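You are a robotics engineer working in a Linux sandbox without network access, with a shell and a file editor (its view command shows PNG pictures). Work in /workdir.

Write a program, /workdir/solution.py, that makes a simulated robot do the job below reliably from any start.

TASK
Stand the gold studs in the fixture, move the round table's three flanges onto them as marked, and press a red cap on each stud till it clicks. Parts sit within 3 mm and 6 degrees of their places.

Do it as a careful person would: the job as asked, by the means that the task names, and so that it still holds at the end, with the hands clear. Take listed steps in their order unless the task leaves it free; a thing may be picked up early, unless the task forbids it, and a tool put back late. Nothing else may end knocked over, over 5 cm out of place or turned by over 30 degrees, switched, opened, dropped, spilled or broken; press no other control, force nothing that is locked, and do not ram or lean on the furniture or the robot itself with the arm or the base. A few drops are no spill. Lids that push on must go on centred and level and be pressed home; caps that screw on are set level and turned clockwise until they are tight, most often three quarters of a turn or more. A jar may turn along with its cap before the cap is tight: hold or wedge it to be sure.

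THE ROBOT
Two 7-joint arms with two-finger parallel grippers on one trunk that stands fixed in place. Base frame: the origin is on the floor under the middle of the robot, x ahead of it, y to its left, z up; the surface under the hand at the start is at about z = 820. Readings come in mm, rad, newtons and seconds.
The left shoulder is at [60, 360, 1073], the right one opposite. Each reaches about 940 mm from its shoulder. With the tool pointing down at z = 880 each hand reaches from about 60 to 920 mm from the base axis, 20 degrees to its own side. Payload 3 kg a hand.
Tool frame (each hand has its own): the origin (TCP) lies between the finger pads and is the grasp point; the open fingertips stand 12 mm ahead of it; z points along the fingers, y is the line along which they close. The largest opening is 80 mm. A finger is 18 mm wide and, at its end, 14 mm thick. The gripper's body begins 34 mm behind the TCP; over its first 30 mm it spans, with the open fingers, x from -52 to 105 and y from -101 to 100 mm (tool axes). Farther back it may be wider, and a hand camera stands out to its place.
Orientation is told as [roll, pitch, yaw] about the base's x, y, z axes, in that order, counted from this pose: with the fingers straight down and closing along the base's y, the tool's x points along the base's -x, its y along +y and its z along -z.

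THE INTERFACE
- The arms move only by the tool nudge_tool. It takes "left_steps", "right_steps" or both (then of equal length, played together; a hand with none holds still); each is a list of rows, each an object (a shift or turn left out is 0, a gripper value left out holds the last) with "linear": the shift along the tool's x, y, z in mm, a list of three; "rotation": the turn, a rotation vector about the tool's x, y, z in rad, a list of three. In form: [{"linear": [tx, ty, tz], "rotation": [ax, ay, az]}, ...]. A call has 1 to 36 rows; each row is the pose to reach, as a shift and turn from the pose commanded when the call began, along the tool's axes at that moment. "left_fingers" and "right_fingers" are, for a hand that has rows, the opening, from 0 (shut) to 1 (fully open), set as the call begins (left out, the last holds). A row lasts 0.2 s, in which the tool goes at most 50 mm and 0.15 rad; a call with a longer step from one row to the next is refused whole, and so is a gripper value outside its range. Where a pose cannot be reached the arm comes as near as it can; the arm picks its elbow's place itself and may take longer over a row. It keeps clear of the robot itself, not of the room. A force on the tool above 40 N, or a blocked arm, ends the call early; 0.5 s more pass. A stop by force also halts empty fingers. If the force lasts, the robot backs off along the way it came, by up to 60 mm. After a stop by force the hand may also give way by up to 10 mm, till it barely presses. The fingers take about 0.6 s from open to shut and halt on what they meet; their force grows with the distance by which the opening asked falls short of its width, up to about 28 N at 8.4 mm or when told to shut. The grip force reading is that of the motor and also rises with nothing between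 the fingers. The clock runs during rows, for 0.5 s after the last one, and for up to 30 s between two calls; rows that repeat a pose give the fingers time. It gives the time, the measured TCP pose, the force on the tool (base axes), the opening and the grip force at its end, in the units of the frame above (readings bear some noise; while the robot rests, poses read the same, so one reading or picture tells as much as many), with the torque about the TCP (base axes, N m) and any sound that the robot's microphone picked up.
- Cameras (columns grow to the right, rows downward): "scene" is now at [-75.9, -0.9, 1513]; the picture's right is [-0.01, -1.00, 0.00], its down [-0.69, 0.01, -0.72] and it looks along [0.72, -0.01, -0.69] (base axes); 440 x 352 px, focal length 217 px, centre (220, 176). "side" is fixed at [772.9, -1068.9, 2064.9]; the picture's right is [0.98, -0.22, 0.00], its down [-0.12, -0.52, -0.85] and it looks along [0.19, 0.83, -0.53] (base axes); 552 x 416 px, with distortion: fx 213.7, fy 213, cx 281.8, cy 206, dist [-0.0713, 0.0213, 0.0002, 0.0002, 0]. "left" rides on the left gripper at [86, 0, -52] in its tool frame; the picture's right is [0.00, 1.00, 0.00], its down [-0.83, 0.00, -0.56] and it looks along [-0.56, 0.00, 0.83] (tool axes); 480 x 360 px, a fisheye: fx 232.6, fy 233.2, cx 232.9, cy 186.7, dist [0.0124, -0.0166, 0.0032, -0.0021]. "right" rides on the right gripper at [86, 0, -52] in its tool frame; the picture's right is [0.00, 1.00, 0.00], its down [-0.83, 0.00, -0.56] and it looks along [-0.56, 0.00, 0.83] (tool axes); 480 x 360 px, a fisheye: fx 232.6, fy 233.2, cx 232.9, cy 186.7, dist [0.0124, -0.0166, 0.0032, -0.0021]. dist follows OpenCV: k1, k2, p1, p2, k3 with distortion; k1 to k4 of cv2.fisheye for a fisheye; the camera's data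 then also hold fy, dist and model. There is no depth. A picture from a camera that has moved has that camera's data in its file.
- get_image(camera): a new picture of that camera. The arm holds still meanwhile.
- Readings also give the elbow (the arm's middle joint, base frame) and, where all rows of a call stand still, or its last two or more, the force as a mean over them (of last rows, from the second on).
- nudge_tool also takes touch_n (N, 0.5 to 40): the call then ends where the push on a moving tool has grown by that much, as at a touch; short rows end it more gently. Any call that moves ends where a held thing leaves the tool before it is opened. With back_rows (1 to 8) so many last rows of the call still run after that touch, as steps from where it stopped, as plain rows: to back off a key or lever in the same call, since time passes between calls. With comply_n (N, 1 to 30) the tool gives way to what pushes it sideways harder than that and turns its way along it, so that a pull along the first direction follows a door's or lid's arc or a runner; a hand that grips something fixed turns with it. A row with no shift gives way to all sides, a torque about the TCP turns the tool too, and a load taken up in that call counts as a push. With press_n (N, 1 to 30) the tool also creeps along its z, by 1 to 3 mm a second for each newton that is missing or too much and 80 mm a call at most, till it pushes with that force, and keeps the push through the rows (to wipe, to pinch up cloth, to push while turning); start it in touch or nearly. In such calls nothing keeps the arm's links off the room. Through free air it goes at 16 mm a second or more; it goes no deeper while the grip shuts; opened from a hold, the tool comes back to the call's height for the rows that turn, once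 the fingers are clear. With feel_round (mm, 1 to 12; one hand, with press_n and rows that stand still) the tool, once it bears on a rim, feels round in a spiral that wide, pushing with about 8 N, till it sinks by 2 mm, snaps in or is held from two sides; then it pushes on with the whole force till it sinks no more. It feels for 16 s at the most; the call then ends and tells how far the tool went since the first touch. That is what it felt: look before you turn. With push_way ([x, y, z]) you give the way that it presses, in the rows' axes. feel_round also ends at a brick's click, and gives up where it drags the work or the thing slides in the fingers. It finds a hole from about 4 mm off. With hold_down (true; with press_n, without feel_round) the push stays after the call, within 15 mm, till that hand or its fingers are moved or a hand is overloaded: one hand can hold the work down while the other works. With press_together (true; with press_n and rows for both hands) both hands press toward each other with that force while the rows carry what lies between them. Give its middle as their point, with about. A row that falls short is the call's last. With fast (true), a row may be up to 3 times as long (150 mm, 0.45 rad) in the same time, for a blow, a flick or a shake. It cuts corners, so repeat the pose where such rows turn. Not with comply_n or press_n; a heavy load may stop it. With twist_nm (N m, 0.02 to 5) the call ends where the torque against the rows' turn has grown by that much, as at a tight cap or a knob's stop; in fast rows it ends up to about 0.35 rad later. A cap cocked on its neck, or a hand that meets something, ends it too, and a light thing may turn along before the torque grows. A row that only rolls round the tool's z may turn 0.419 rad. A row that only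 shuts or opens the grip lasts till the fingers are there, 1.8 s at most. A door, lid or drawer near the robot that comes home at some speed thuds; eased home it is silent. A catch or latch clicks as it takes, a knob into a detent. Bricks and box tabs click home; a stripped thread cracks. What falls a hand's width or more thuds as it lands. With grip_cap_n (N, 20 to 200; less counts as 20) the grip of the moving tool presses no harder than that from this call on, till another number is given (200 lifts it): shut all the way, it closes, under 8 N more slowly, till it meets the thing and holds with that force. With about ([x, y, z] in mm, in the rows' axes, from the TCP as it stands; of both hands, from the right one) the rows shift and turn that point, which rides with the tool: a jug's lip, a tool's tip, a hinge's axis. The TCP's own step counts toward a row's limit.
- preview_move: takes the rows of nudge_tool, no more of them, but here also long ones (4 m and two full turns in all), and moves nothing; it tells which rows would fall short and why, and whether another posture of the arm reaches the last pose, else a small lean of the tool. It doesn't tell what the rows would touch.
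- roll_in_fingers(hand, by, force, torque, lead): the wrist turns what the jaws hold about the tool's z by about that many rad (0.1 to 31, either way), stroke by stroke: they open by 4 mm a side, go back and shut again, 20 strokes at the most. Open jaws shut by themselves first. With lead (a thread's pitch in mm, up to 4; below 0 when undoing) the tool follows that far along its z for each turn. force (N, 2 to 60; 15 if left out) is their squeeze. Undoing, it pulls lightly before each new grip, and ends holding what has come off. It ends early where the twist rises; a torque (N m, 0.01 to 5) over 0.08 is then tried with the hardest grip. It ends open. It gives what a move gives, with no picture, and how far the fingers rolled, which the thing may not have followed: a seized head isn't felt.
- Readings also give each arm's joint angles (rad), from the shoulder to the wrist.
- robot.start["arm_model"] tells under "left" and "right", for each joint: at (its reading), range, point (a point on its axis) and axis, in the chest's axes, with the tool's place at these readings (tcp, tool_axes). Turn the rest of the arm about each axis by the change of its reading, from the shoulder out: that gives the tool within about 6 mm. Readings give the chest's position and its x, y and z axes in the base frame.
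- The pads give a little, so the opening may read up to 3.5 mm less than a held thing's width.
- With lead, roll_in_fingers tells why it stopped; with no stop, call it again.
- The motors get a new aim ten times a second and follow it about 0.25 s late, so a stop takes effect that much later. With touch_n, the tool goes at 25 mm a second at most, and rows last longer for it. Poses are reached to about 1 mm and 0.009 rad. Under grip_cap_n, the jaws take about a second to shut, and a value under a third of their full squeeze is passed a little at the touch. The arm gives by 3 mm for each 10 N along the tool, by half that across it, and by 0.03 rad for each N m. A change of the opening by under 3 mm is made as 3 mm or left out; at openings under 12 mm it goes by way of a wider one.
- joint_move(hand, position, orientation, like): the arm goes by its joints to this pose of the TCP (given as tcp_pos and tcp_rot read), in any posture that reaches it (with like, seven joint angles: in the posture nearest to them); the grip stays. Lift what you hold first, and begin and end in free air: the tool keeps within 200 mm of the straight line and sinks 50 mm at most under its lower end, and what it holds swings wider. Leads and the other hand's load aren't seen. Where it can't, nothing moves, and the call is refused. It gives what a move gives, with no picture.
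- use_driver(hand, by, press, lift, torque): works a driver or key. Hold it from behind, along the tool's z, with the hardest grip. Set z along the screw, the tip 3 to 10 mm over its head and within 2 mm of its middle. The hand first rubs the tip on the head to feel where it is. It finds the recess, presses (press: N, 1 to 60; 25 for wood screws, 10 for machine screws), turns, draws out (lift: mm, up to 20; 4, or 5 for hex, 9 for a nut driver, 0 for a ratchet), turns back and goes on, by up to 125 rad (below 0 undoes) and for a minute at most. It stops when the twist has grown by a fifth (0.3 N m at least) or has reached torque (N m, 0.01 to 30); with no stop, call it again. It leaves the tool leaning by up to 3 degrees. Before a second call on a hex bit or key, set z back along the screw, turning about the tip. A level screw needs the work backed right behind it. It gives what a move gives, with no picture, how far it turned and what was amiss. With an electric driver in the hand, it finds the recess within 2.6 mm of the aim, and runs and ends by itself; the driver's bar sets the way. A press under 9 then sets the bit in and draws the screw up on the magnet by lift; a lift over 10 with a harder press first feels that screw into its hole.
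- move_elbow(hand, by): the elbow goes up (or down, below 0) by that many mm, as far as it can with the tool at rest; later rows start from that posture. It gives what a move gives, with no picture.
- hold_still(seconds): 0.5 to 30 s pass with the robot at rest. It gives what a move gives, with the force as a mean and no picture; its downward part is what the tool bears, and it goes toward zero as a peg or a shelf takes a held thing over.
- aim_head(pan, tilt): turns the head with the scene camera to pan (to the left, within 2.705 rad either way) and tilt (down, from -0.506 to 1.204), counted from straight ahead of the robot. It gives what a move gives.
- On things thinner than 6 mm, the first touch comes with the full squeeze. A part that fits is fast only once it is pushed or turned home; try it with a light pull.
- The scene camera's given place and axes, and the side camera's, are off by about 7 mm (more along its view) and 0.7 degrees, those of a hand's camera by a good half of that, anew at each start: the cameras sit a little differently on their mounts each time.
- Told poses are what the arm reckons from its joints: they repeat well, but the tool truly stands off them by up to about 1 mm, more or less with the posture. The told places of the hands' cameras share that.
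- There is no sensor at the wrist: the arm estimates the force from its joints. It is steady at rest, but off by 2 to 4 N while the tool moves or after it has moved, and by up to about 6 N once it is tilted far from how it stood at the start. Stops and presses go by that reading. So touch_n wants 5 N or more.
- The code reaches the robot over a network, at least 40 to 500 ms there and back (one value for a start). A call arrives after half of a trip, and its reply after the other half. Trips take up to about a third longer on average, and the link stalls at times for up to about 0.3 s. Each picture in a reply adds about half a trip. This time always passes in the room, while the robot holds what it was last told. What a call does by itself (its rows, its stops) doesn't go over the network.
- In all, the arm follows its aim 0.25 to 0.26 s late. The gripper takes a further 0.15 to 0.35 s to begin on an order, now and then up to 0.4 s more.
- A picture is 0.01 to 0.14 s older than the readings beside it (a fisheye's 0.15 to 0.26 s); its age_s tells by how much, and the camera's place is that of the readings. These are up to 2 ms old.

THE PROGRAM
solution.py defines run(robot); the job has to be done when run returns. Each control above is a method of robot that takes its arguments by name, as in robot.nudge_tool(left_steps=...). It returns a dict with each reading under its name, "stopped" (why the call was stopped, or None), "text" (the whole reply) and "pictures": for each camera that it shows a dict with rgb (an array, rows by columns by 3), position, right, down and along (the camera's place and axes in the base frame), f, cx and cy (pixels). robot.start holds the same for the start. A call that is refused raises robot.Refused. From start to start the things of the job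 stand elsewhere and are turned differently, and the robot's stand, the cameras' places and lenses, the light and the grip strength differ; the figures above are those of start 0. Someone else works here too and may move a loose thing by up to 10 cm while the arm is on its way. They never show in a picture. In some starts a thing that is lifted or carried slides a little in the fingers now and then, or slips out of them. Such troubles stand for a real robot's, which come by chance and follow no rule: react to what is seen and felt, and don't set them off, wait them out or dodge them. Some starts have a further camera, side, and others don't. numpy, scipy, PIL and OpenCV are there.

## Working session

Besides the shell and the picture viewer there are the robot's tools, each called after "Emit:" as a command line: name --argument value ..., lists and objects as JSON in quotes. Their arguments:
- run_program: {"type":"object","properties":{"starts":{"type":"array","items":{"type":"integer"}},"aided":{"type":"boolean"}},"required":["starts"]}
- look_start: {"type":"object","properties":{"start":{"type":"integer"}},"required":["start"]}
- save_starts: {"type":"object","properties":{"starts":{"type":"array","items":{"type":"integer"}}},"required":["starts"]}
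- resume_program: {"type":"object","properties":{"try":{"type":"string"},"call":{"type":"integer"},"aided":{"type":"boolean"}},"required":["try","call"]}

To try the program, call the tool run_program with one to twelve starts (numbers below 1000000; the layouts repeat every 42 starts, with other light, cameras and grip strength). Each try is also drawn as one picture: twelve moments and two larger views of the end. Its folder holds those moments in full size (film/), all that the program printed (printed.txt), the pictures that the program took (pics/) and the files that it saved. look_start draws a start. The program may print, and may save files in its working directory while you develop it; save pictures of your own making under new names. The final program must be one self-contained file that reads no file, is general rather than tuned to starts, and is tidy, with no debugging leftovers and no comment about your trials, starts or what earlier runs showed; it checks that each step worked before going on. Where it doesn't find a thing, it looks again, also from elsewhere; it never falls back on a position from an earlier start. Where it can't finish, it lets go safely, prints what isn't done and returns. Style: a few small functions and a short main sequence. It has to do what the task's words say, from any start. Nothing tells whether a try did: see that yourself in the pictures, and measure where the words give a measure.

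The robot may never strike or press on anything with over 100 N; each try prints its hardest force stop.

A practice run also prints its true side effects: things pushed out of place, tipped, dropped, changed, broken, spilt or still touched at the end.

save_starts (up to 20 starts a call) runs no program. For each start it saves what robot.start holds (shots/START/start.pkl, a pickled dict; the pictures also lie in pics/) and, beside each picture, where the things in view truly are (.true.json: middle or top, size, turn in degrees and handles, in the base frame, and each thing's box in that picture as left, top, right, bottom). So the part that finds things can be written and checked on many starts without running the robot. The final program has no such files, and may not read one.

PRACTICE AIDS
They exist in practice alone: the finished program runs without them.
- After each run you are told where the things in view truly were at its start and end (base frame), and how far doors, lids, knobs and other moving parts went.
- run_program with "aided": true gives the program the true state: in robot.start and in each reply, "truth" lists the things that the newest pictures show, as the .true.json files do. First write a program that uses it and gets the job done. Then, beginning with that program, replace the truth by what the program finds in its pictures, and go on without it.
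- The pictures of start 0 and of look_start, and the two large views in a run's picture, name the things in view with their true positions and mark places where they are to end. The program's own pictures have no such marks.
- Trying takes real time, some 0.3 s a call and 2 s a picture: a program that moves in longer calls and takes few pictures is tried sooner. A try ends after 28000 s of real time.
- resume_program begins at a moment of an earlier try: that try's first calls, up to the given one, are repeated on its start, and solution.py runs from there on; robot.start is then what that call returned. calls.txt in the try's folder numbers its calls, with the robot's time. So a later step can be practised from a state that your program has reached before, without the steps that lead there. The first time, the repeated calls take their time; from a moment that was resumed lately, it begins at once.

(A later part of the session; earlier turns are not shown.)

```bash
cd /workdir && cat src/d_station.py src/e_parts.py src/f_cell.py
```

```text
# ---------------------------------------------------------------- the station, measured from the round table's axis

FIXTURE_X, SEATS_Y = -240.0, (150.0, 25.0, -100.0)
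LANDMARKS = [("light", -277.4, -262.2, y - 37.3, y + 37.3, 824.4) for y in SEATS_Y] + [
    ("dark", -140.6, -119.6, -294.5, -205.5, 860.5), ("light", -275.0, -195.0, -501.0, -337.0, 828.0)]
BAR = ("light", -261.1, -218.9, -161.2, 211.4, BAR_TOP)
PAD = np.array([[9.5, 1.5, 8.7], [9.5, 8.8, 8.7], [9.5, 8.8, -5.4], [-9.5, 8.8, -5.4], [-9.5, 1.5, -5.4]])
FURNITURE = [
    block(-510, 2000, -2000, 2000, BENCH),
    post(0, 0, TABLE_RADIUS, TABLE_TOP, 876), post(0, 0, 72, 876), block(-90, 90, -90, 90, 830),        # round table
    post(0, 0, 30, 891.5, 880), *([*(spin(turn) @ [x, y, 0])[:2], 14, 4, turn + 57 * np.sign(y * (128 - x)), 0, 880, 891]
                                  for turn, x, y in product(range(0, 360, 90), (100, 156), (-38, 38))),
    [130, -130, 42, 11, -45, 0, 906, 917], post(109, -109, 9, 975, 899), post(156, -156, 25, 990),       # its sensor
    [135, -135, 35, 8, -45, 0, 915, 995], block(25, 300, -280, -170, 870),
    block(-278, -205, -161, 211, 824), block(-261, -219, -161, 211, BAR_TOP),                           # fixture
    block(-227.5, -112.5, -311, -188.5, 860), post(-184, -284, 13, 871), post(-184, -223, 14, 868),     # control box
    [-184, -223, 16, 4.5, 45, 0, 700, 883], block(-145, -124, -329, -170, 823), block(-216, -194, -329, -170, 823),
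    block(-112, 0, -244, -228, 824), post(-105, -405, 45, 870), block(-275, -195, -501, -337, 828),     # cable, cup, plate
    block(-15, 200, -470, -280, 856), block(8, 60, -456, -382, 865), block(55, 200, -465, -285, 869),   # scale
    block(-90, -20, -620, -475, 830), block(-95, -50, -730, -640, 850),                                 # bolts, gauge
    block(-135, -55, -885, -765, 858), block(0, 200, -900, -520, 1150), block(-270, 200, 225, 450, 865),     # test rig, trays
]


class Station:
    """Where the station stands."""

    def __init__(self, origin, yaw):
        self.origin, self.yaw = origin, yaw

    def point(self, *local):
        return self.origin + np.stack(np.broadcast_arrays(*local), -1) @ spin(self.yaw).T

    def local(self, points):
        return (points - self.origin) @ spin(self.yaw)

    def prisms(self):
        prisms = np.array(FURNITURE, float)
        prisms[:, :2] = self.point(prisms[:, 0], prisms[:, 1], 0)[:, :2]
        prisms[:, 4] += self.yaw
        return prisms


def spot_station(view):
    """Searches a picture for the landmarks together: the best match's score, and the station that it gives."""
    best = (0, None)
    for yaw in range(-12, 13, 2):
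        score = 0
        for colour, x0, x1, y0, y1, z in LANDMARKS:
            pattern = np.pad(np.ones((round((x1 - x0) / 2.5), round((y1 - y0) / 2.5)), np.float32), [(2, 2), (5, 5)])
            xs = 500 + (x0 + x1) / 2 + 2.5 * (np.arange(240 + len(pattern)) - (len(pattern) - 1) / 2)
            ys = -250 + (y0 + y1) / 2 + 2.5 * (np.arange(380 + len(pattern.T)) - (len(pattern.T) - 1) / 2)
            plan = np.nan_to_num(abs(view.sample(colour, Station(np.zeros(3), yaw).point(xs[:, None], ys, z))), nan=1)
            plan[::2, ::2] += 0.1
            score = score + cv2.matchTemplate(plan, pattern, cv2.TM_CCOEFF_NORMED) * (1 if colour == "light" else -1)
        row, column = np.unravel_index(score.argmax(), score.shape)
        if score.max() / len(LANDMARKS) > best[0]:
            best = score.max() / len(LANDMARKS), Station(spin(yaw) @ [500 + 2.5 * row, -250 + 2.5 * column, 0], yaw)
    return best


def outline(corners, eye):
    """Points along a line through the corners, and the normals to their right as the eye sees them."""
    sides = [(np.linspace(a, b, int(norm(b - a) / 10) + 6)[1:-1], b - a) for a, b in zip(corners, corners[1:])]
    return np.vstack([points for points, _ in sides]), np.vstack([unit(np.cross(way, eye - points)) for points, way in sides])


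def edge_rows(view, colour, points, normals, reach, station=None):
    """One equation for each edge point: how the mount and the station move it, its offset in pixels, and a weight."""
    shifts, falls = view.edge_shifts(colour, points, normals, reach)
    rows = np.c_[-normals @ view.axes.T, -np.cross(points - view.eye, normals) @ view.axes.T, np.zeros((len(points), 3))]
    if station:
        rows[:, 6:] = np.c_[normals[:, :2], np.radians(np.cross(points - station.origin, normals)[:, 2])]
    return np.c_[rows * view.focal[0] / norm(points - view.eye, axis=1, keepdims=True), shifts, np.clip(falls / 0.25, 0, 1)]


def pad_rows(view, reach):
    pad = PAD + [0, view.width / 2, 0]
    return np.vstack([edge_rows(view, "dark", *outline(corners @ view.tool.T + view.tcp, view.eye), reach)
                      for corners in (pad[::-1], pad * [1, -1, 1])]) * ([1] * 10 + [5])


def landmark_rows(view, station, reach):
    found = [np.zeros((0, 11))]
    for colour, x0, x1, y0, y1, z in LANDMARKS + [BAR]:
        points, normals = outline(station.point(np.r_[x0, x1, x1, x0, x0], np.r_[y0, y0, y1, y1, y0], z), view.eye)
        seen = np.isfinite(view.sample(colour, points)) & (norm(points - view.eye, axis=1) < 350)
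        if seen.any():
            found.append(edge_rows(view, colour, points[seen], normals[seen], reach, station))
    return np.vstack(found)


def robust_step(found, stiffness, offset):
    """Least squares that lets outliers go; each unknown is also tied, by its stiffness, to where it began."""
    rows, shifts, weights, step = found[:, :9], found[:, 9], found[:, 10], np.zeros(9)
    for scale in (4, 2, 1, 1):
        trust = weights / (1 + ((rows @ step - shifts) / scale) ** 2)
        step = np.linalg.solve((rows.T * trust) @ rows + np.diag(stiffness), (rows.T * trust) @ shifts - stiffness * offset)
    return step


def calibrate(arm, views, station):
    """Fits the camera's mount and the station's place to the finger pads and the landmarks.

    Gives the station as this arm sees it, and the share of the edge points that agree."""
    for pads, marks in zip((18, 9, 4, 3, 3, 3, 3, 3, 3, 3, 2, 2), (0, 0, 0, 14, 12, 10, 8, 6, 4, 3, 2, 2)):
        found = [pad_rows(view, pads) for view in views]
        found += [landmark_rows(view.furnish(station.prisms()) if marks in (14, 4) else view, station, marks)
                  for view in views if marks]
        found = np.vstack(found)
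        step = robust_step(found, np.repeat([0.1, 1e5 if 0 < marks < 9 else 1e8, 0.01], 3), np.r_[arm.mount, 0, 0, 0])
        arm.mount, station = arm.mount + step[:6], Station(station.origin + [*step[6:8], 0], station.yaw + step[8])
        for view in views:
            view.remount(arm.mount)
    return station, np.mean((abs(found[:, 9]) < 1) & (found[:, 10] > 0.3))


# ---------------------------------------------------------------- parts

def rod(radius, ends, levels):
    return np.vstack([ring(radius, 10) @ spin(18.0 * level) + z * UP for level, z in enumerate(np.linspace(*ends, levels))])


def flange_outline(offset):
    """Points round a flange and round its middle hole, moved out of the metal by the offset."""
    normals = heading(np.r_[0:61.1:30.5, 61.1, 61.1, 61.1, 61.1, 75.5])
    quarter = np.array([[46.0, 0, 0]]) * np.r_[1, 1, 1, 0.75, 0.5, 0.25, 0, 0][:, None]
    quarter = quarter + normals * (35.5 + offset - quarter[:, :1] * 22.5 / 46)
    quarters = [quarter * [x, y, 1] for x, y in product((1, -1), repeat=2)]
    return np.vstack(quarters + [ring(22.5 - offset, 16)])


COLOURS = {"stud": "gold", "cap": "red", "brass": "warm", "copper": "warm", "blue": "blue", "rake": "steel"}
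FLANGES = ("brass", "copper", "blue")
PLATE = np.vstack([flange_outline(0) + 3 * UP, flange_outline(0) - 3 * UP])
SKINS = {"stud": np.vstack([rod(9, (15.5, 18.5), 2), rod(5, (-18.5, 10), 5)]), "cap": rod(7, (-12, 12), 4),
         "rake": np.vstack([PLATE] + [rod(5, (-31, -8), 4) + [x, 0, 0] for x in (-46, 46)]), **dict.fromkeys(FLANGES, PLATE)}
DIAMETER, LYING = {"stud": 10, "cap": 14}, {"stud": -97, "cap": -90}
POSTURES = {kind: ((0, [0]), (pitch, range(0, 360, 20))) for kind, pitch in LYING.items()}
OFFSETS = np.array([-1.1, -3.0, 1.1, 3.0])
ROUND_OUTLINES = {      # along the axis, radius, and angle round the axis, counted from across the line of sight
    "stud": np.array([*product((-16, -10, -4, 2, 8), [5], (0, 180)), *product([-18.5], [4.6], (-50, -90, -130)),
                      *product([18.5], [9], range(10, 171, 26)), *product([15.5], [9], (-12, -38, -142, -168))]),
    "cap": np.array([*product((-10, -5, 0, 5, 10), [7], (0, 180)), *product([12], [7], range(30, 151, 30)),
                     *product([-12], [7], range(-150, -29, 30))])}


def flat_outlines(kind, poses, eye):
    """Points just inside and just outside the outline of a flange; only the rake's top face shows its colour."""
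    points = placed(flange_outline(0), poses)
    normals = placed(flange_outline(1), poses) - points
    points = points + 3 * UP * np.sign(np.sum(normals * (points - eye), -1, keepdims=True) + 1e6 * (kind == "rake"))
    return np.concatenate([points + offset * normals for offset in OFFSETS], 1)


def round_outlines(kind, poses, eye):
    """Points just inside and just outside the outline that a round part shows to the eye."""
    along, radius, angle = ROUND_OUTLINES[kind].T[..., None]
    axis, sight = tool_axes(poses)[:, None, :, 2], unit(poses[:, None, :3] - eye)
    across = unit(np.cross(axis, sight))
    upward, sideways = np.cross(sight, across) * np.sin(np.radians(angle)), across * np.cos(np.radians(angle))
    rim = np.cross(axis, across) * np.sign(np.sum(axis * sight, -1, keepdims=True)) * np.sin(np.radians(angle))
    points = poses[:, None, :3] + along * axis + radius * (sideways + rim)
    points[..., 2] = np.maximum(points[..., 2], BAR_TOP * (poses[:, 2:3] > BAR_TOP + 12))       # a pocket hides a stud's foot
    return np.concatenate([points + offset * (sideways + upward) for offset in OFFSETS], 1)


class Part:
    """A loose part, with a pose like a hand's: it stands at pitch 0, and lying, its foot points along the yaw."""

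    def __init__(self, kind, pose):
        self.kind, self.pose, self.flat = kind, pose, kind not in POSTURES

    @property
    def centre(self):
        return self.pose[:3]

    @property
    def lying(self):
        return 45 < abs(self.pose[4]) < 135

    @property
    def standing(self):
        return abs(self.pose[4]) <= 45

    def points(self):
        return placed(SKINS[self.kind], self.pose)

    def prisms(self):
        (x, y, z, yaw, _), top = self.pose, self.points()[:, 2].max()
        if self.flat:
            studs = [post(*(self.centre + end * heading(yaw))[:2], 5, top) for end in (-46, 46) if self.kind == "rake"]
            return [[x, y, half, 0, yaw, radius, z - 15, z + 3] for half, radius in ((0, 35.5), (25, 25), (46, 13))] + studs
        if self.kind == "cap":
            return [[x, y, 12, 7, yaw, 0, 700, top] if self.lying else post(x, y, 7, top)]
        if self.lying:
            return [[x, y, 18.5, 5, yaw, 0, 700, z + 6], [*placed(17 * UP[None], self.pose)[0, :2], 2, 9, yaw, 0, 700, top]]
        return [post(x, y, 9, z - 15), post(x, y, 5, top)]

    def contrast(self, view, poses):
        """For each pose and outline point: how much more of the part's colour is inside than outside."""
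        points = (flat_outlines if self.flat else round_outlines)(self.kind, poses, view.eye)
        inside, outside = np.split(view.sample(COLOURS[self.kind], points), 2, 1)
        return inside - outside

    def choose(self, views, poses):
        """Takes the pose that matches best, of those that are not sunk into the bench."""
        poses = poses[placed(SKINS[self.kind][::3], poses)[..., 2].min(1) > BENCH - 1.5]
        scores = sum(np.nan_to_num(self.contrast(view, poses) - 0.2).mean(1) for view in views)
        self.pose = poses[np.argmax(scores)]
        return scores.max()

    def fit(self, views, free=False):
        """Moves the pose to the best match nearby; only a free fit changes the height and the pitch."""
        steps = [3, 3, 3 * free, 4 if self.flat else 12 * self.lying, 5 * (free and self.lying)]
        moves = np.array(list(product(*([0, -step, step] if step else [0] for step in steps))))
        for scale in (1, 1, 0.5, 0.5, 0.25, 0.25, 0.12, 0.12, 0.06):
            score = self.choose(views, self.pose + scale * moves)
        return score

    def settle(self, views):
        """A part that seems to be all but at rest on the bench or on the round table is taken to be so."""
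        resting = pose_at(self.centre, self.pose[3], LYING[self.kind] if self.lying else self.pose[4])
        resting[2] += BENCH - placed(SKINS[self.kind], resting)[:, 2].min()
        if self.flat and self.centre[2] > 880:
            resting[2] = np.clip(self.centre[2], TABLE_TOP + 3.5, TABLE_TOP + 6)
        if abs(resting[2] - self.pose[2]) < (5 if self.flat else 2.2):
            self.pose = resting
            self.fit(views)

    def shade(self, views, colour, points):
        """The colour at points of the part, given in its own frame, in all the views that show them."""
        values = np.hstack([view.sample(colour, placed(points, self.pose)) for view in views])
        return values[np.isfinite(values)]

    def orient(self, view):
        """Turns a cap's pose end for end if a close view shows its dark bore at the other end than its foot."""
        facing = tool_axes(self.pose)[:, 2] @ unit(view.eye - self.centre)
        end = self.shade([view], "light", np.vstack([ring(4, 12), ring(2, 8)]) + 12 * np.sign(facing) * UP)
        if self.kind == "cap" and abs(facing) > 0.72 and norm(view.eye - self.centre) < 150 and len(end) > 15:
            if (np.percentile(end, 10) < 0.6 * np.percentile(end, 90)) != (facing > 0):
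                self.pose = pose_at(self.centre, self.pose[3] + 180, -180 - self.pose[4] if self.lying else 180 - self.pose[4])

    def support(self, views):
        """How much of the part is in sight, summed over the views, and how well that much matches."""
        contrast = np.hstack([self.contrast(view, self.pose[None])[0] for view in views])
        seen = np.isfinite(contrast)
        return seen.mean() * len(views), contrast[seen].sum() / max(seen.sum(), 1)

    def shows_in(self, views):
        seen, match = self.support(views)
        if seen < 0.35 or match < 0.4:
            return False
        if COLOURS[self.kind] == "warm":
            return (np.percentile(self.shade(views, "ruddy", flange_outline(-5)), 75) > 0.42) == (self.kind == "copper")
        return True


def grid(reach, step):
    return np.array([[x, y, 0] for x, y in product(np.arange(-reach, reach + 1, step), repeat=2)])


def best_views(views, kind, centre):
    """The nearest views that show the place; flat parts must not be seen too much from the side."""
    flat = kind not in POSTURES
    views = [view for view in views if np.isfinite(view.sample("light", centre + ring(30 if flat else 8))).mean() > 0.4
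             and norm(view.eye - centre) < 450 and unit(view.eye - centre)[2] > 0.42 * flat]
    return sorted(views, key=lambda view: norm(view.eye - centre))[:4]


def best_part(kind, views, centres):
    """The part of this kind, about one of the centres, that matches the views best."""
    found = []
    for pitch, yaws in POSTURES.get(kind, [(0, range(0, 180, 10))]):
        part = Part(kind, None)
        part.choose(views[:3], np.vstack([pose_at(centres, yaw, pitch) for yaw in yaws]))
        found.append((part.fit(views, free=len(views) > 1), part))
    part = max(found, key=lambda pair: pair[0])[1]
    part.settle(views)
    return part


def discover(kind, views, known, allowed):
    """The parts of a kind that the views show, besides the known ones, at allowed places; the surest come first."""
    found, flat = [], kind not in POSTURES
    for view in views:
        for spot, area in view.blobs(COLOURS[kind], known + found):
            back = (view.eye - spot) / (view.eye - spot)[2]
            near = best_views(views, kind, spot + 7 * back)
            if area < (500 if flat else 40) or not allowed(kind, spot) or not near:
                continue
            rises = [6 if spot[2] > BAR_TOP + 5 else 3] if flat else [1, 7, 13, 19, 25]
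            part = best_part(kind, near, np.vstack([spot + rise * back + (grid(30, 6) if flat else grid(8, 4)) for rise in rises]))
            if part.shows_in(near) and allowed(kind, part.centre) and all(
                    norm(part.centre - other.centre) > (30 if other.flat and flat else 10) for other in known + found):
                found.append(part)
    return sorted(found, key=lambda part: -np.prod(part.support(best_views(views, kind, part.centre) or views)))


# ---------------------------------------------------------------- moving about

class Cell:
    """The robot, and what it knows of its surroundings."""

    def __init__(self, robot):
        self.robot = robot
        self.arms = self.left, self.right = Arm(robot, "left"), Arm(robot, "right")
        self.station, self.parts, self.rake, self.rake_home = None, [], None, None
        self.focus, self.inspected, self.setbacks, self.chance = None, None, 0, np.random.default_rng(0)

    def all(self, *kinds):
        return [part for part in self.parts if part.kind in kinds]

    def obstacles(self, *ignored):
        return np.vstack([self.station.prisms()] + [part.prisms() for part in self.parts if part not in ignored])

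    def route(self, arm, start, goal):
        """The lowest way between two poses, each free from above, that keeps the hand and its load clear."""
        skin, prisms = np.vstack([hand_skin(arm.width), arm.load()]), self.obstacles()
        ways = [[start, goal]] + [[pose_at([*start[:2], z], *start[3:]), pose_at([*goal[:2], z], *goal[3:])]
                                  for z in max(start[2], goal[2]) + np.arange(0, 400, 15)]
        for first, last in ways:
            if room(skin, between(first, last, 14, 7), prisms, 15).min() > 14:
                corners = [start, first, last, goal]
                return [b for a, b in zip(corners, corners[1:]) if norm(a - b) > 0.1] or [goal]
        raise Trouble("there is no free way")

    def routes(self, arm, goal):
        """The direct route, then one that turns the hand where the arm is at ease."""
        yield self.route(arm, arm.pose, goal)
        easy = arm.shoulder + 520 * heading(bearing(goal[:3] - arm.shoulder)) - 70 * UP
        stops = [arm.pose, pose_at(easy, *arm.pose[3:]), pose_at(easy, *goal[3:]), goal]
        yield [pose for start, end in zip(stops, stops[1:]) for pose in self.route(arm, start, end)]

    def park(self, arm):
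        """Puts the empty hand up out of the way, with the arm in its easy posture."""
        if not arm.parked:
            if arm.pose[2] < 1000:
                arm.nudge(between(arm.pose, pose_at([*arm.pose[:2], 1010], *arm.pose[3:]), 40, 7))
            like = [-0.35, -0.6, 0, 2.55, 0, 1.15, -0.35]
            arm.note(self.robot.joint_move(hand=arm.side, position=arm.rest[:3].tolist(), orientation=[0, 0, 0], like=like),
                     arm.rest)

    def try_travel(self, arm, path):
        """Goes to the start of the path if the arm can get there and follow it."""
        self.park(self.right if arm is self.left else self.left)
        for route in self.routes(arm, path[0]):
            if arm.can_follow([*route, *path[1:]]):
                arm.move(*route)
                return True
        return False

    def ranked(self, arms, poses, costs):
        """Arm, pose and the pose's number, from the easiest on; after setbacks the order is stirred."""
        options = []
        for arm in arms:
            wound, strain = arm.wound(poses), arm.strain(poses)
            totals = costs + strain + 0.04 * abs(wound[:, 3] - arm.pose[3]) + 15 * arm.parked
            totals += self.chance.normal(0, 3 * self.setbacks, len(poses))
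            options += [(totals[k], arm, wound[k], k) for k in np.flatnonzero(strain < 100)]
        return [option[1:] for option in sorted(options, key=lambda option: option[0])]

    def begin(self, options):
        """Travels to the first of the options (arm, path, ...) that the arm can follow, and gives it; else None."""
        refused = []
        for option in options:
            arm, path = option[:2]
            if not any(other is arm and norm((path[-1] - pose) / [5, 5, 5, 1, 0.7]) < 18 for other, pose in refused):
                if self.try_travel(arm, path):
                    return option
                refused.append((arm, path[-1]))
            if len(refused) > 10:
                break
        return None
```

```bash
cd /workdir && cat src/g_look.py src/h_grip.py src/i_put.py
```

```text
# ---------------------------------------------------------------- looking

NEEDED = {"brass": 1, "copper": 1, "blue": 1, "stud": 6, "cap": 6}
SURVEY = {      # place in the station, yaw, elevation and distance of each picture
    "left": [(-250, 30, 830, 75, 55, 200), (-230, 20, 840, 0, 68, 200), (-30, 80, 895, 20, 60, 200),
             (-30, -80, 895, -30, 60, 200), (-110, 0, 895, -170, 85, 200), (-235, -120, 840, -90, 58, 200),
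             (-150, 5, 830, -2, 30, 215), (-143, -46, 830, 18, 30, 215), (-124, -84, 830, 34, 30, 215)],
    "right": [(-240, -270, 830, 0, 65, 220), (-105, -270, 830, 90, 75, 230), (-110, -330, 830, 175, 72, 220),
              (-160, -520, 830, 175, 72, 220), (-240, -500, 830, 0, 65, 220), (-170, -420, 830, -70, 65, 230)]}


def look(cell, arm):
    return arm.look().furnish(cell.station.prisms())


def look_at(cell, arms, target, yaw=None, elevation=55, distance=190, earlier=()):
    """A picture of the target from about the given direction, away from the earlier views; None if there is none."""
    turn, slope, pitch = combinations(np.arange(-180, 180, 30), np.unique([elevation, 22, 32, 45, 65]), np.arange(-30, 46, 15))
    yaws = turn + (yaw or 0)
    ways = UP * np.sin(np.radians(slope))[:, None] - heading(yaws) * np.cos(np.radians(slope))[:, None]
    poses = pose_at(target + distance * ways, yaws, pitch)
    poses[:, :3] -= tool_axes(poses) @ CAMERA
    good = (slope - pitch >= 40) & (slope - pitch <= 88) & (first_hits(target, ways, widened(cell.station.prisms(), 3)) > distance)
    for view in earlier:
        good &= ways @ unit(view.eye - target) < 0.9
    good[good] = clear(hand_skin(max(arm.width for arm in arms)), poses[good], cell.obstacles(), 8)
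    costs = 2 * abs(slope - elevation) + 0.5 * abs(pitch) + abs(turn) * (yaw is not None)
    option = cell.begin((arm, [pose]) for arm, pose, _ in cell.ranked(arms, poses[good], costs[good]))
    return option and look(cell, option[0])


def allowed(station, kind, point):
    """Whether a part of the job can be there; spare parts and brass fittings lie elsewhere."""
    x, y, z = station.local(point)
    if np.hypot(x, y) < TABLE_RADIUS and z > 880:
        return kind in FLANGES
    return z < 890 and -510 < x < (-200 if kind in FLANGES else -20) and -760 < y < 450 and not (
        x > -275 and y > 220 or x > -100 and y < -630)


def review(cell, views):
    """Brings what is known of the parts up to date with the views."""
    for part in cell.all(*NEEDED):
        near = [view for view in best_views(views, part.kind, part.centre) if norm(view.eye - part.centre) < 270]
        if near and not covered(cell, part) and part.support(near)[0] > 0.7:
            part.fit(near, free=len(near) > 1)
            part.settle(near)
            if not part.shows_in(near):
                cell.parts.remove(part)
    for kind in lacking(cell):
        found = discover(kind, views, cell.parts, lambda *place: allowed(cell.station, *place))
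        cell.parts += found[:NEEDED[kind] - len(cell.all(kind))]


def covered(cell, part):
    """Whether a stud has a flange or a cap on it."""
    return part.kind == "stud" and any(
        other.centre[2] > BAR_TOP and norm(other.centre[:2] - part.centre[:2]) < (50 if other.flat else 5)
        for other in cell.all("cap", *FLANGES))


def lacking(cell):
    return [kind for kind, count in NEEDED.items() if len(cell.all(kind)) < count]


def look_round(cell, target, count=2):
    views = []
    for _ in range(count):
        views += filter(None, [look_at(cell, cell.arms, target, earlier=views)])
    review(cell, views)
    return views


def take_pictures(cell, arm):
    views = [look_at(cell, [arm], cell.station.point(x, y, z), *direction) for x, y, z, *direction in SURVEY[arm.side]]
    return [view for view in views if view]


def find_station(cell):
    """Finds the station roughly, from high above."""
    cell.park(cell.right)
    for x, y in ((480, 180), (560, 60), (480, 300), (420, 60)):
        cell.left.move(pose_at([x, y, 1150], 0))
        score, station = spot_station(cell.left.look().furnish([block(-2000, 2000, -2000, 2000, BENCH)]))
        if score > 0.35:
            return station
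    raise Trouble("the fixture was not found")


def survey(cell):
    """Measures the station and both cameras, and finds the parts."""
    cell.station, views = find_station(cell), []
    for arm in cell.arms:
        pictures, station = take_pictures(cell, arm), cell.station
        for _ in range(3):
            station, share = calibrate(arm, pictures, station)
            if share > 0.75:
                break
        else:
            raise Trouble("the station was not made out")
        if arm is cell.left:
            cell.station = station
        arm.bias = cell.station.point(-220, -300, 0) - station.point(-220, -300, 0)
        arm.pose[:3] += arm.bias
        for view in pictures:
            view.tcp = view.tcp + arm.bias
            view.remount(arm.mount)
        views += [view.furnish(cell.station.prisms()) for view in pictures]
    review(cell, views)
    search(cell, views)


def search(cell, views=()):
    """Looks for lacking parts at the places that the views do not show well, the nearest first."""
    x, y = combinations(np.arange(-490, -30, 25), np.arange(-740, 300, 25))
    floor = cell.station.point(x, y, 843 - 14 * (abs(x - FIXTURE_X) > 25))
    top = cell.station.point(*ring(120, 6)[:, :2].T, TABLE_TOP + 6)
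    places = np.vstack([top, floor[gap(floor, cell.station.prisms()) > 0]])
    while lacking(cell):
        places = places[[any(allowed(cell.station, kind, place) for kind in lacking(cell)) for place in places]]
        for view in views:
            places = places[np.isnan(view.sample("light", places)) | (norm(places - view.eye, axis=1) > 270)]
        if not len(places):
            raise Trouble(f"not all parts were found ({', '.join(lacking(cell))})")
        place = min(places, key=lambda place: norm(place - (cell.station.point(-180, -150, 830) if cell.focus is None else cell.focus)))
        places, views = places[norm(places - place, axis=1) > 30], look_round(cell, place)


# ---------------------------------------------------------------- gripping

PITCHES = (0, 6, 12, -12, 17, 22, -24, -33, 30, 38, 45, 53)
TIPPING_PITCH = -30


def tip_drop(pitch):
    """How far the fingers' lowest corner is below the TCP."""
    return 12.5 * np.cos(np.radians(pitch)) + 9 * abs(np.sin(np.radians(pitch)))


def grips(anchor, width, span, yaws, pitches, depths, slides=(0,), cost=0):
    """Ways to pinch a line through the anchor: rows of pose, width and cost.

    The line reaches span[0] along the yaw and span[1] up, both ways. The fingers end at a depth below the anchor, and
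    the anchor is a slide ahead of the TCP. Grips that get little of the line between the pads cost more."""
    yaw, pitch, depth, slide = combinations(yaws, pitches, depths, slides)
    poses = pose_at(anchor - heading(yaw) * slide[:, None] + UP * (tip_drop(pitch) - depth)[:, None], yaw, pitch)
    line = (span[0] * heading(yaw) + span[1] * UP)[:, None] * np.linspace(-1, 1, 25)[:, None]
    x, _, z = np.moveaxis((anchor + line - poses[:, None, :3]) @ tool_axes(poses), -1, 0)
    held = np.minimum(np.mean((abs(x) < 8.5) & (z > -7) & (z < 11), 1) * 2 * max(span), 16)
    costs = cost + 0.3 * abs(pitch) + 2 * (16 - held) + 0.5 * abs(slide) + abs(depth - depths[0])
    return np.c_[poses, np.full(len(yaw), width), costs][held > 5]


def top_grips(part):
    """Grips straight from above on a standing stud or cap."""
    return grips(part.centre, DIAMETER[part.kind], (0, 12), np.arange(0, 360 * part.standing, 15), [0], [3.5])


def tipping_grips(part):
    """Grips from which the wrist can tip a lying part onto its foot, or lay down a cap that is upside down."""
    yaws, slide = ([part.pose[3]], 6 if part.kind == "cap" else 9) if part.lying else (np.arange(0, 360, 30), 2)
    return grips(part.centre, DIAMETER[part.kind], (12, 0), yaws, [TIPPING_PITCH], [5.7], [slide], cost=-70)


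def wall_grips(part, angles=(90, 270), sides=(-90,), pitches=(0,)):
    """Grips on a flange with one finger in its middle hole, at angles from its long axis."""
    return np.vstack([grips(part.centre + 3 * UP + (27.3 if angle % 180 else 39) * heading(part.pose[3] + angle),
                            17 if angle % 180 else 40, (9, 0), part.pose[3] + angle - np.array(sides), pitches,
                            (7.2, 6, 4.7, 3.5), cost=0.4 * abs(angle % 180 - 90)) for angle in angles])


def any_grips(part):
    """All grips by which a part can be carried; a slanting one turns a lying part as the fingers shut."""
    if part.flat:
        return wall_grips(part, np.r_[0, 180, 62:119:14, 242:299:14], (90, -90), PITCHES)
    rows = [] if part.standing else [tipping_grips(part)]
    if not part.lying:
        return np.vstack(rows + [grips(part.centre, DIAMETER[part.kind], (0, 12), np.arange(0, 360, 10), PITCHES,
                                       (3.5, -3, -9, 10), (0, 4, -4, 8, -8))])
    for slant in np.arange(-82.5, 91, 7.5):
        across = 2 * abs((part.points() - part.centre) @ heading(part.pose[3] + slant + 90)).max()
        rows.append(grips(part.centre, np.ceil(across / 2) * 2 if slant else DIAMETER[part.kind], (11 - abs(slant) / 22, 0),
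                          part.pose[3] + slant + np.r_[0, 180], PITCHES, (5.7, 4.3, 3), np.arange(-9, 10, 3),
                          cost=min(abs(slant), 110 - abs(slant))))
    return np.vstack(rows)


def way_in(goal, opening, prisms, load, load_prisms):
    """A path from high up, by a point close by, to the goal, that is free for the hand and for the load; or None."""
    back, least = heading(goal[3]) * np.sign(goal[4]), min(room(load, goal, load_prisms), 0.5) - 0.3
    for slope in np.radians([90, 78, 62, 45, 28] if goal[4] else [90]):
        near = shifted(goal, 42 * (UP * np.sin(slope) + back * np.cos(slope)))
        poses = trace([goal, near, shifted(near, 60 * UP)], 4)
        if clear(hand_skin(opening), poses, prisms, 0.9).all() and clear(load, poses, load_prisms, least).all():
            return [shifted(near, 45 * UP), near, goal]
    return None


def approaches(cell, part, rows, arms, margin):
    """The grips that keep the margin to all sides, the best first: arm, path, opening and the width to expect."""
    others = cell.obstacles(part)
    prisms = widened(others if part.kind in FLANGES else cell.obstacles(), margin - 0.9)
    rows = np.vstack([np.c_[rows[:, :6], rows[:, 6] + cost, rows[:, 5] + play] for play, cost in ((15, 0), (3 + 2 * margin, 12))])
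    for width, opening in np.unique(rows[:, [5, 7]], axis=0):
        some = np.flatnonzero((rows[:, 5] == width) & (rows[:, 7] == opening))
        free = clear(hand_skin(opening), rows[some, :5], prisms, 0.9)
        free[free] = clear(hand_skin(width)[:2 * len(FINGER)], rows[some[free], :5], others, 0.9)
        rows = np.delete(rows, some[~free], 0)
    rows = rows[np.argsort(rows[:, 6])[:4000]]
    rows[:, 6] += 20 * ~clear(hand_skin(20), rows[:, :5], widened(others[1:], margin + 3), 0.9)
    for arm, pose, k in cell.ranked(arms, rows[:, :5], rows[:, 6])[:300]:
        path = way_in(pose, rows[k, 7], prisms, (part.points() - pose[:3]) @ tool_axes(pose), others)
        if path:
            yield arm, path, rows[k, 7], rows[k, 5]


def confirm(cell, part, view):
    """Fits a part to a close view of it, unless it is hidden there; raises Trouble if it is not in its place."""
    if part.support([view])[0] > 0.4:
        part.fit([view])
        if not part.shows_in([view]):
            cell.parts.remove(part)
            raise Trouble(f"a {part.kind} is not where it was")
        part.orient(view)


def pick(cell, part, choices, arms, margin=2.4):
    """Picks the part up by the best of the grips that `choices` gives; the arm that has it, or None if none can."""
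    for _ in range(4):
        option = cell.begin(approaches(cell, part, choices(part), arms, margin))
        if not option:
            return None
        (arm, (_, near, goal), opening, width), planned, cell.focus = option, part.pose, part.centre
        if opening != arm.opening:
            arm.fingers(opening)
        arm.move(near)
        confirm(cell, part, look(cell, arm))
        turn = part.pose[3] - planned[3]
        shift = part.centre + spin(turn) @ (goal - planned)[:3] - goal[:3]
        if norm(shift) < 2.2 and abs(turn) < (1.5 if part is cell.rake else 8) and part.pose[4] == planned[4]:
            grasp(cell, arm, part, shifted(goal, shift), width)
            return arm
    raise Trouble(f"a {part.kind} was not made out")


def grasp(cell, arm, part, goal, width):
    with arm.visit(goal):
        if norm(arm.pose[:3] - goal[:3]) > 3.5:
            raise Trouble(f"the hand met something on its way to a {part.kind}")
        opening = arm.opening
        arm.fingers(0)
        if not DIAMETER.get(part.kind, width) - 4 < arm.width < width + 2.5:
            arm.fingers(opening)
            raise Trouble(f"the fingers missed a {part.kind}")
        if not part.flat and arm.width < DIAMETER[part.kind] + 2:
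            part.pose[3] += wrap(2 * (goal[3] - part.pose[3])) / 2
        cell.parts.remove(part)
        arm.take(part)


# ---------------------------------------------------------------- putting down

def resting(arm, centres, yaws, pitch):
    """Poses of the hand that set the held part on the bench at these places."""
    poses = pose_at(centres, yaws, pitch)
    poses[:, :2] -= (arm.carried(poses) - poses)[:, :2]
    lowest = min(placed(arm.load(), poses[0])[:, 2].min() + 0.6, placed(hand_skin(0), poses[0])[:, 2].min() - 1.2)
    return shifted(poses, (BENCH - lowest) * UP)


def release(cell, arm):
    part = arm.held
    part.pose, arm.held, cell.focus = arm.carried(arm.pose), None, arm.pose[:3]
    arm.fingers(min(arm.width + 15, 80))
    cell.parts.append(part)
    return part


def put_down(cell, arm, poses, costs):
    """Sets the held part down from the best free one of the poses, and checks that it rests there."""
    prisms, skin = widened(cell.obstacles()[1:], 4), np.vstack([hand_skin(arm.width + 15), arm.load()])
    free = room(skin, poses, prisms, 2) > 1
    paths = (way_in(pose, arm.width + 15, prisms, arm.load(), prisms) for _, pose, _ in cell.ranked([arm], poses[free], costs[free]))
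    option = cell.begin((arm, path) for path in paths if path)
    if not option:
        raise Trouble(f"there is no place for a {arm.held.kind}")
    _, near, goal = option[1]
    arm.move(near)
    with arm.visit(goal, step=3.5, force=6):
        part = release(cell, arm)
    part.pose[4] = LYING[part.kind] if part.lying else 0
    part.pose[2] += BENCH - part.points()[:, 2].min()
    confirm(cell, part, look(cell, arm))


def tipped_pitch(arm):
    """The pitch at which the hand sets its part down: on its foot, if the grip allows that."""
    part, pitch = arm.carried(arm.pose), arm.pose[4]
    if arm.held.flat or abs(pitch - TIPPING_PITCH) > 1.5 or abs(part[4]) < 45:
        return pitch
    return min(pitch - part[4] - 7, 60) if part[4] < 0 and abs(wrap(arm.grip[3])) < 25 else pitch + 83 * (part[4] > 135)


def set_aside(cell, arm):
    """Puts the held part on the free bench before the fixture: standing ones in rows, others in the open."""
    x, y, yaws = combinations([-430, -385, -340], np.arange(-500, 230, 22), np.arange(0, 360, 30))
    places, kind = cell.station.point(x, y, 830), arm.held.kind
    poses = resting(arm, places, yaws, tipped_pitch(arm))
    parts, space = arm.carried(poses), gap(places, cell.obstacles()[1:], 130)
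    costs = cell.left.strain(pose_at(places, -70)) + 0.02 * norm(places - arm.pose[:3], axis=1)
    if kind in POSTURES and abs(parts[0, 4]) < 45:
        costs += 0.6 * (x + 430) + 500 * (space < 33)
    elif kind in POSTURES:
        next_grips = pose_at(places + 6 * UP, parts[:, 3], TIPPING_PITCH)
        blocked = room(hand_skin(30), next_grips, cell.obstacles()[1:], 6) < 5
        costs += 0.4 * (130 - space) + 80 * blocked + np.minimum(*(other.strain(next_grips) for other in cell.arms))
    else:
        costs += 0.8 * (130 - space) + (kind == "rake") * 0.1 * abs(places[:, 1])
    put_down(cell, arm, poses, costs)


def tidy(cell, part, margin=2.4):
    """Brings a part to the free bench, or one step nearer to standing there; tells whether it could be gripped."""
    arm = pick(cell, part, any_grips, cell.arms, margin)
    if arm:
        set_aside(cell, arm)
    return bool(arm)
```

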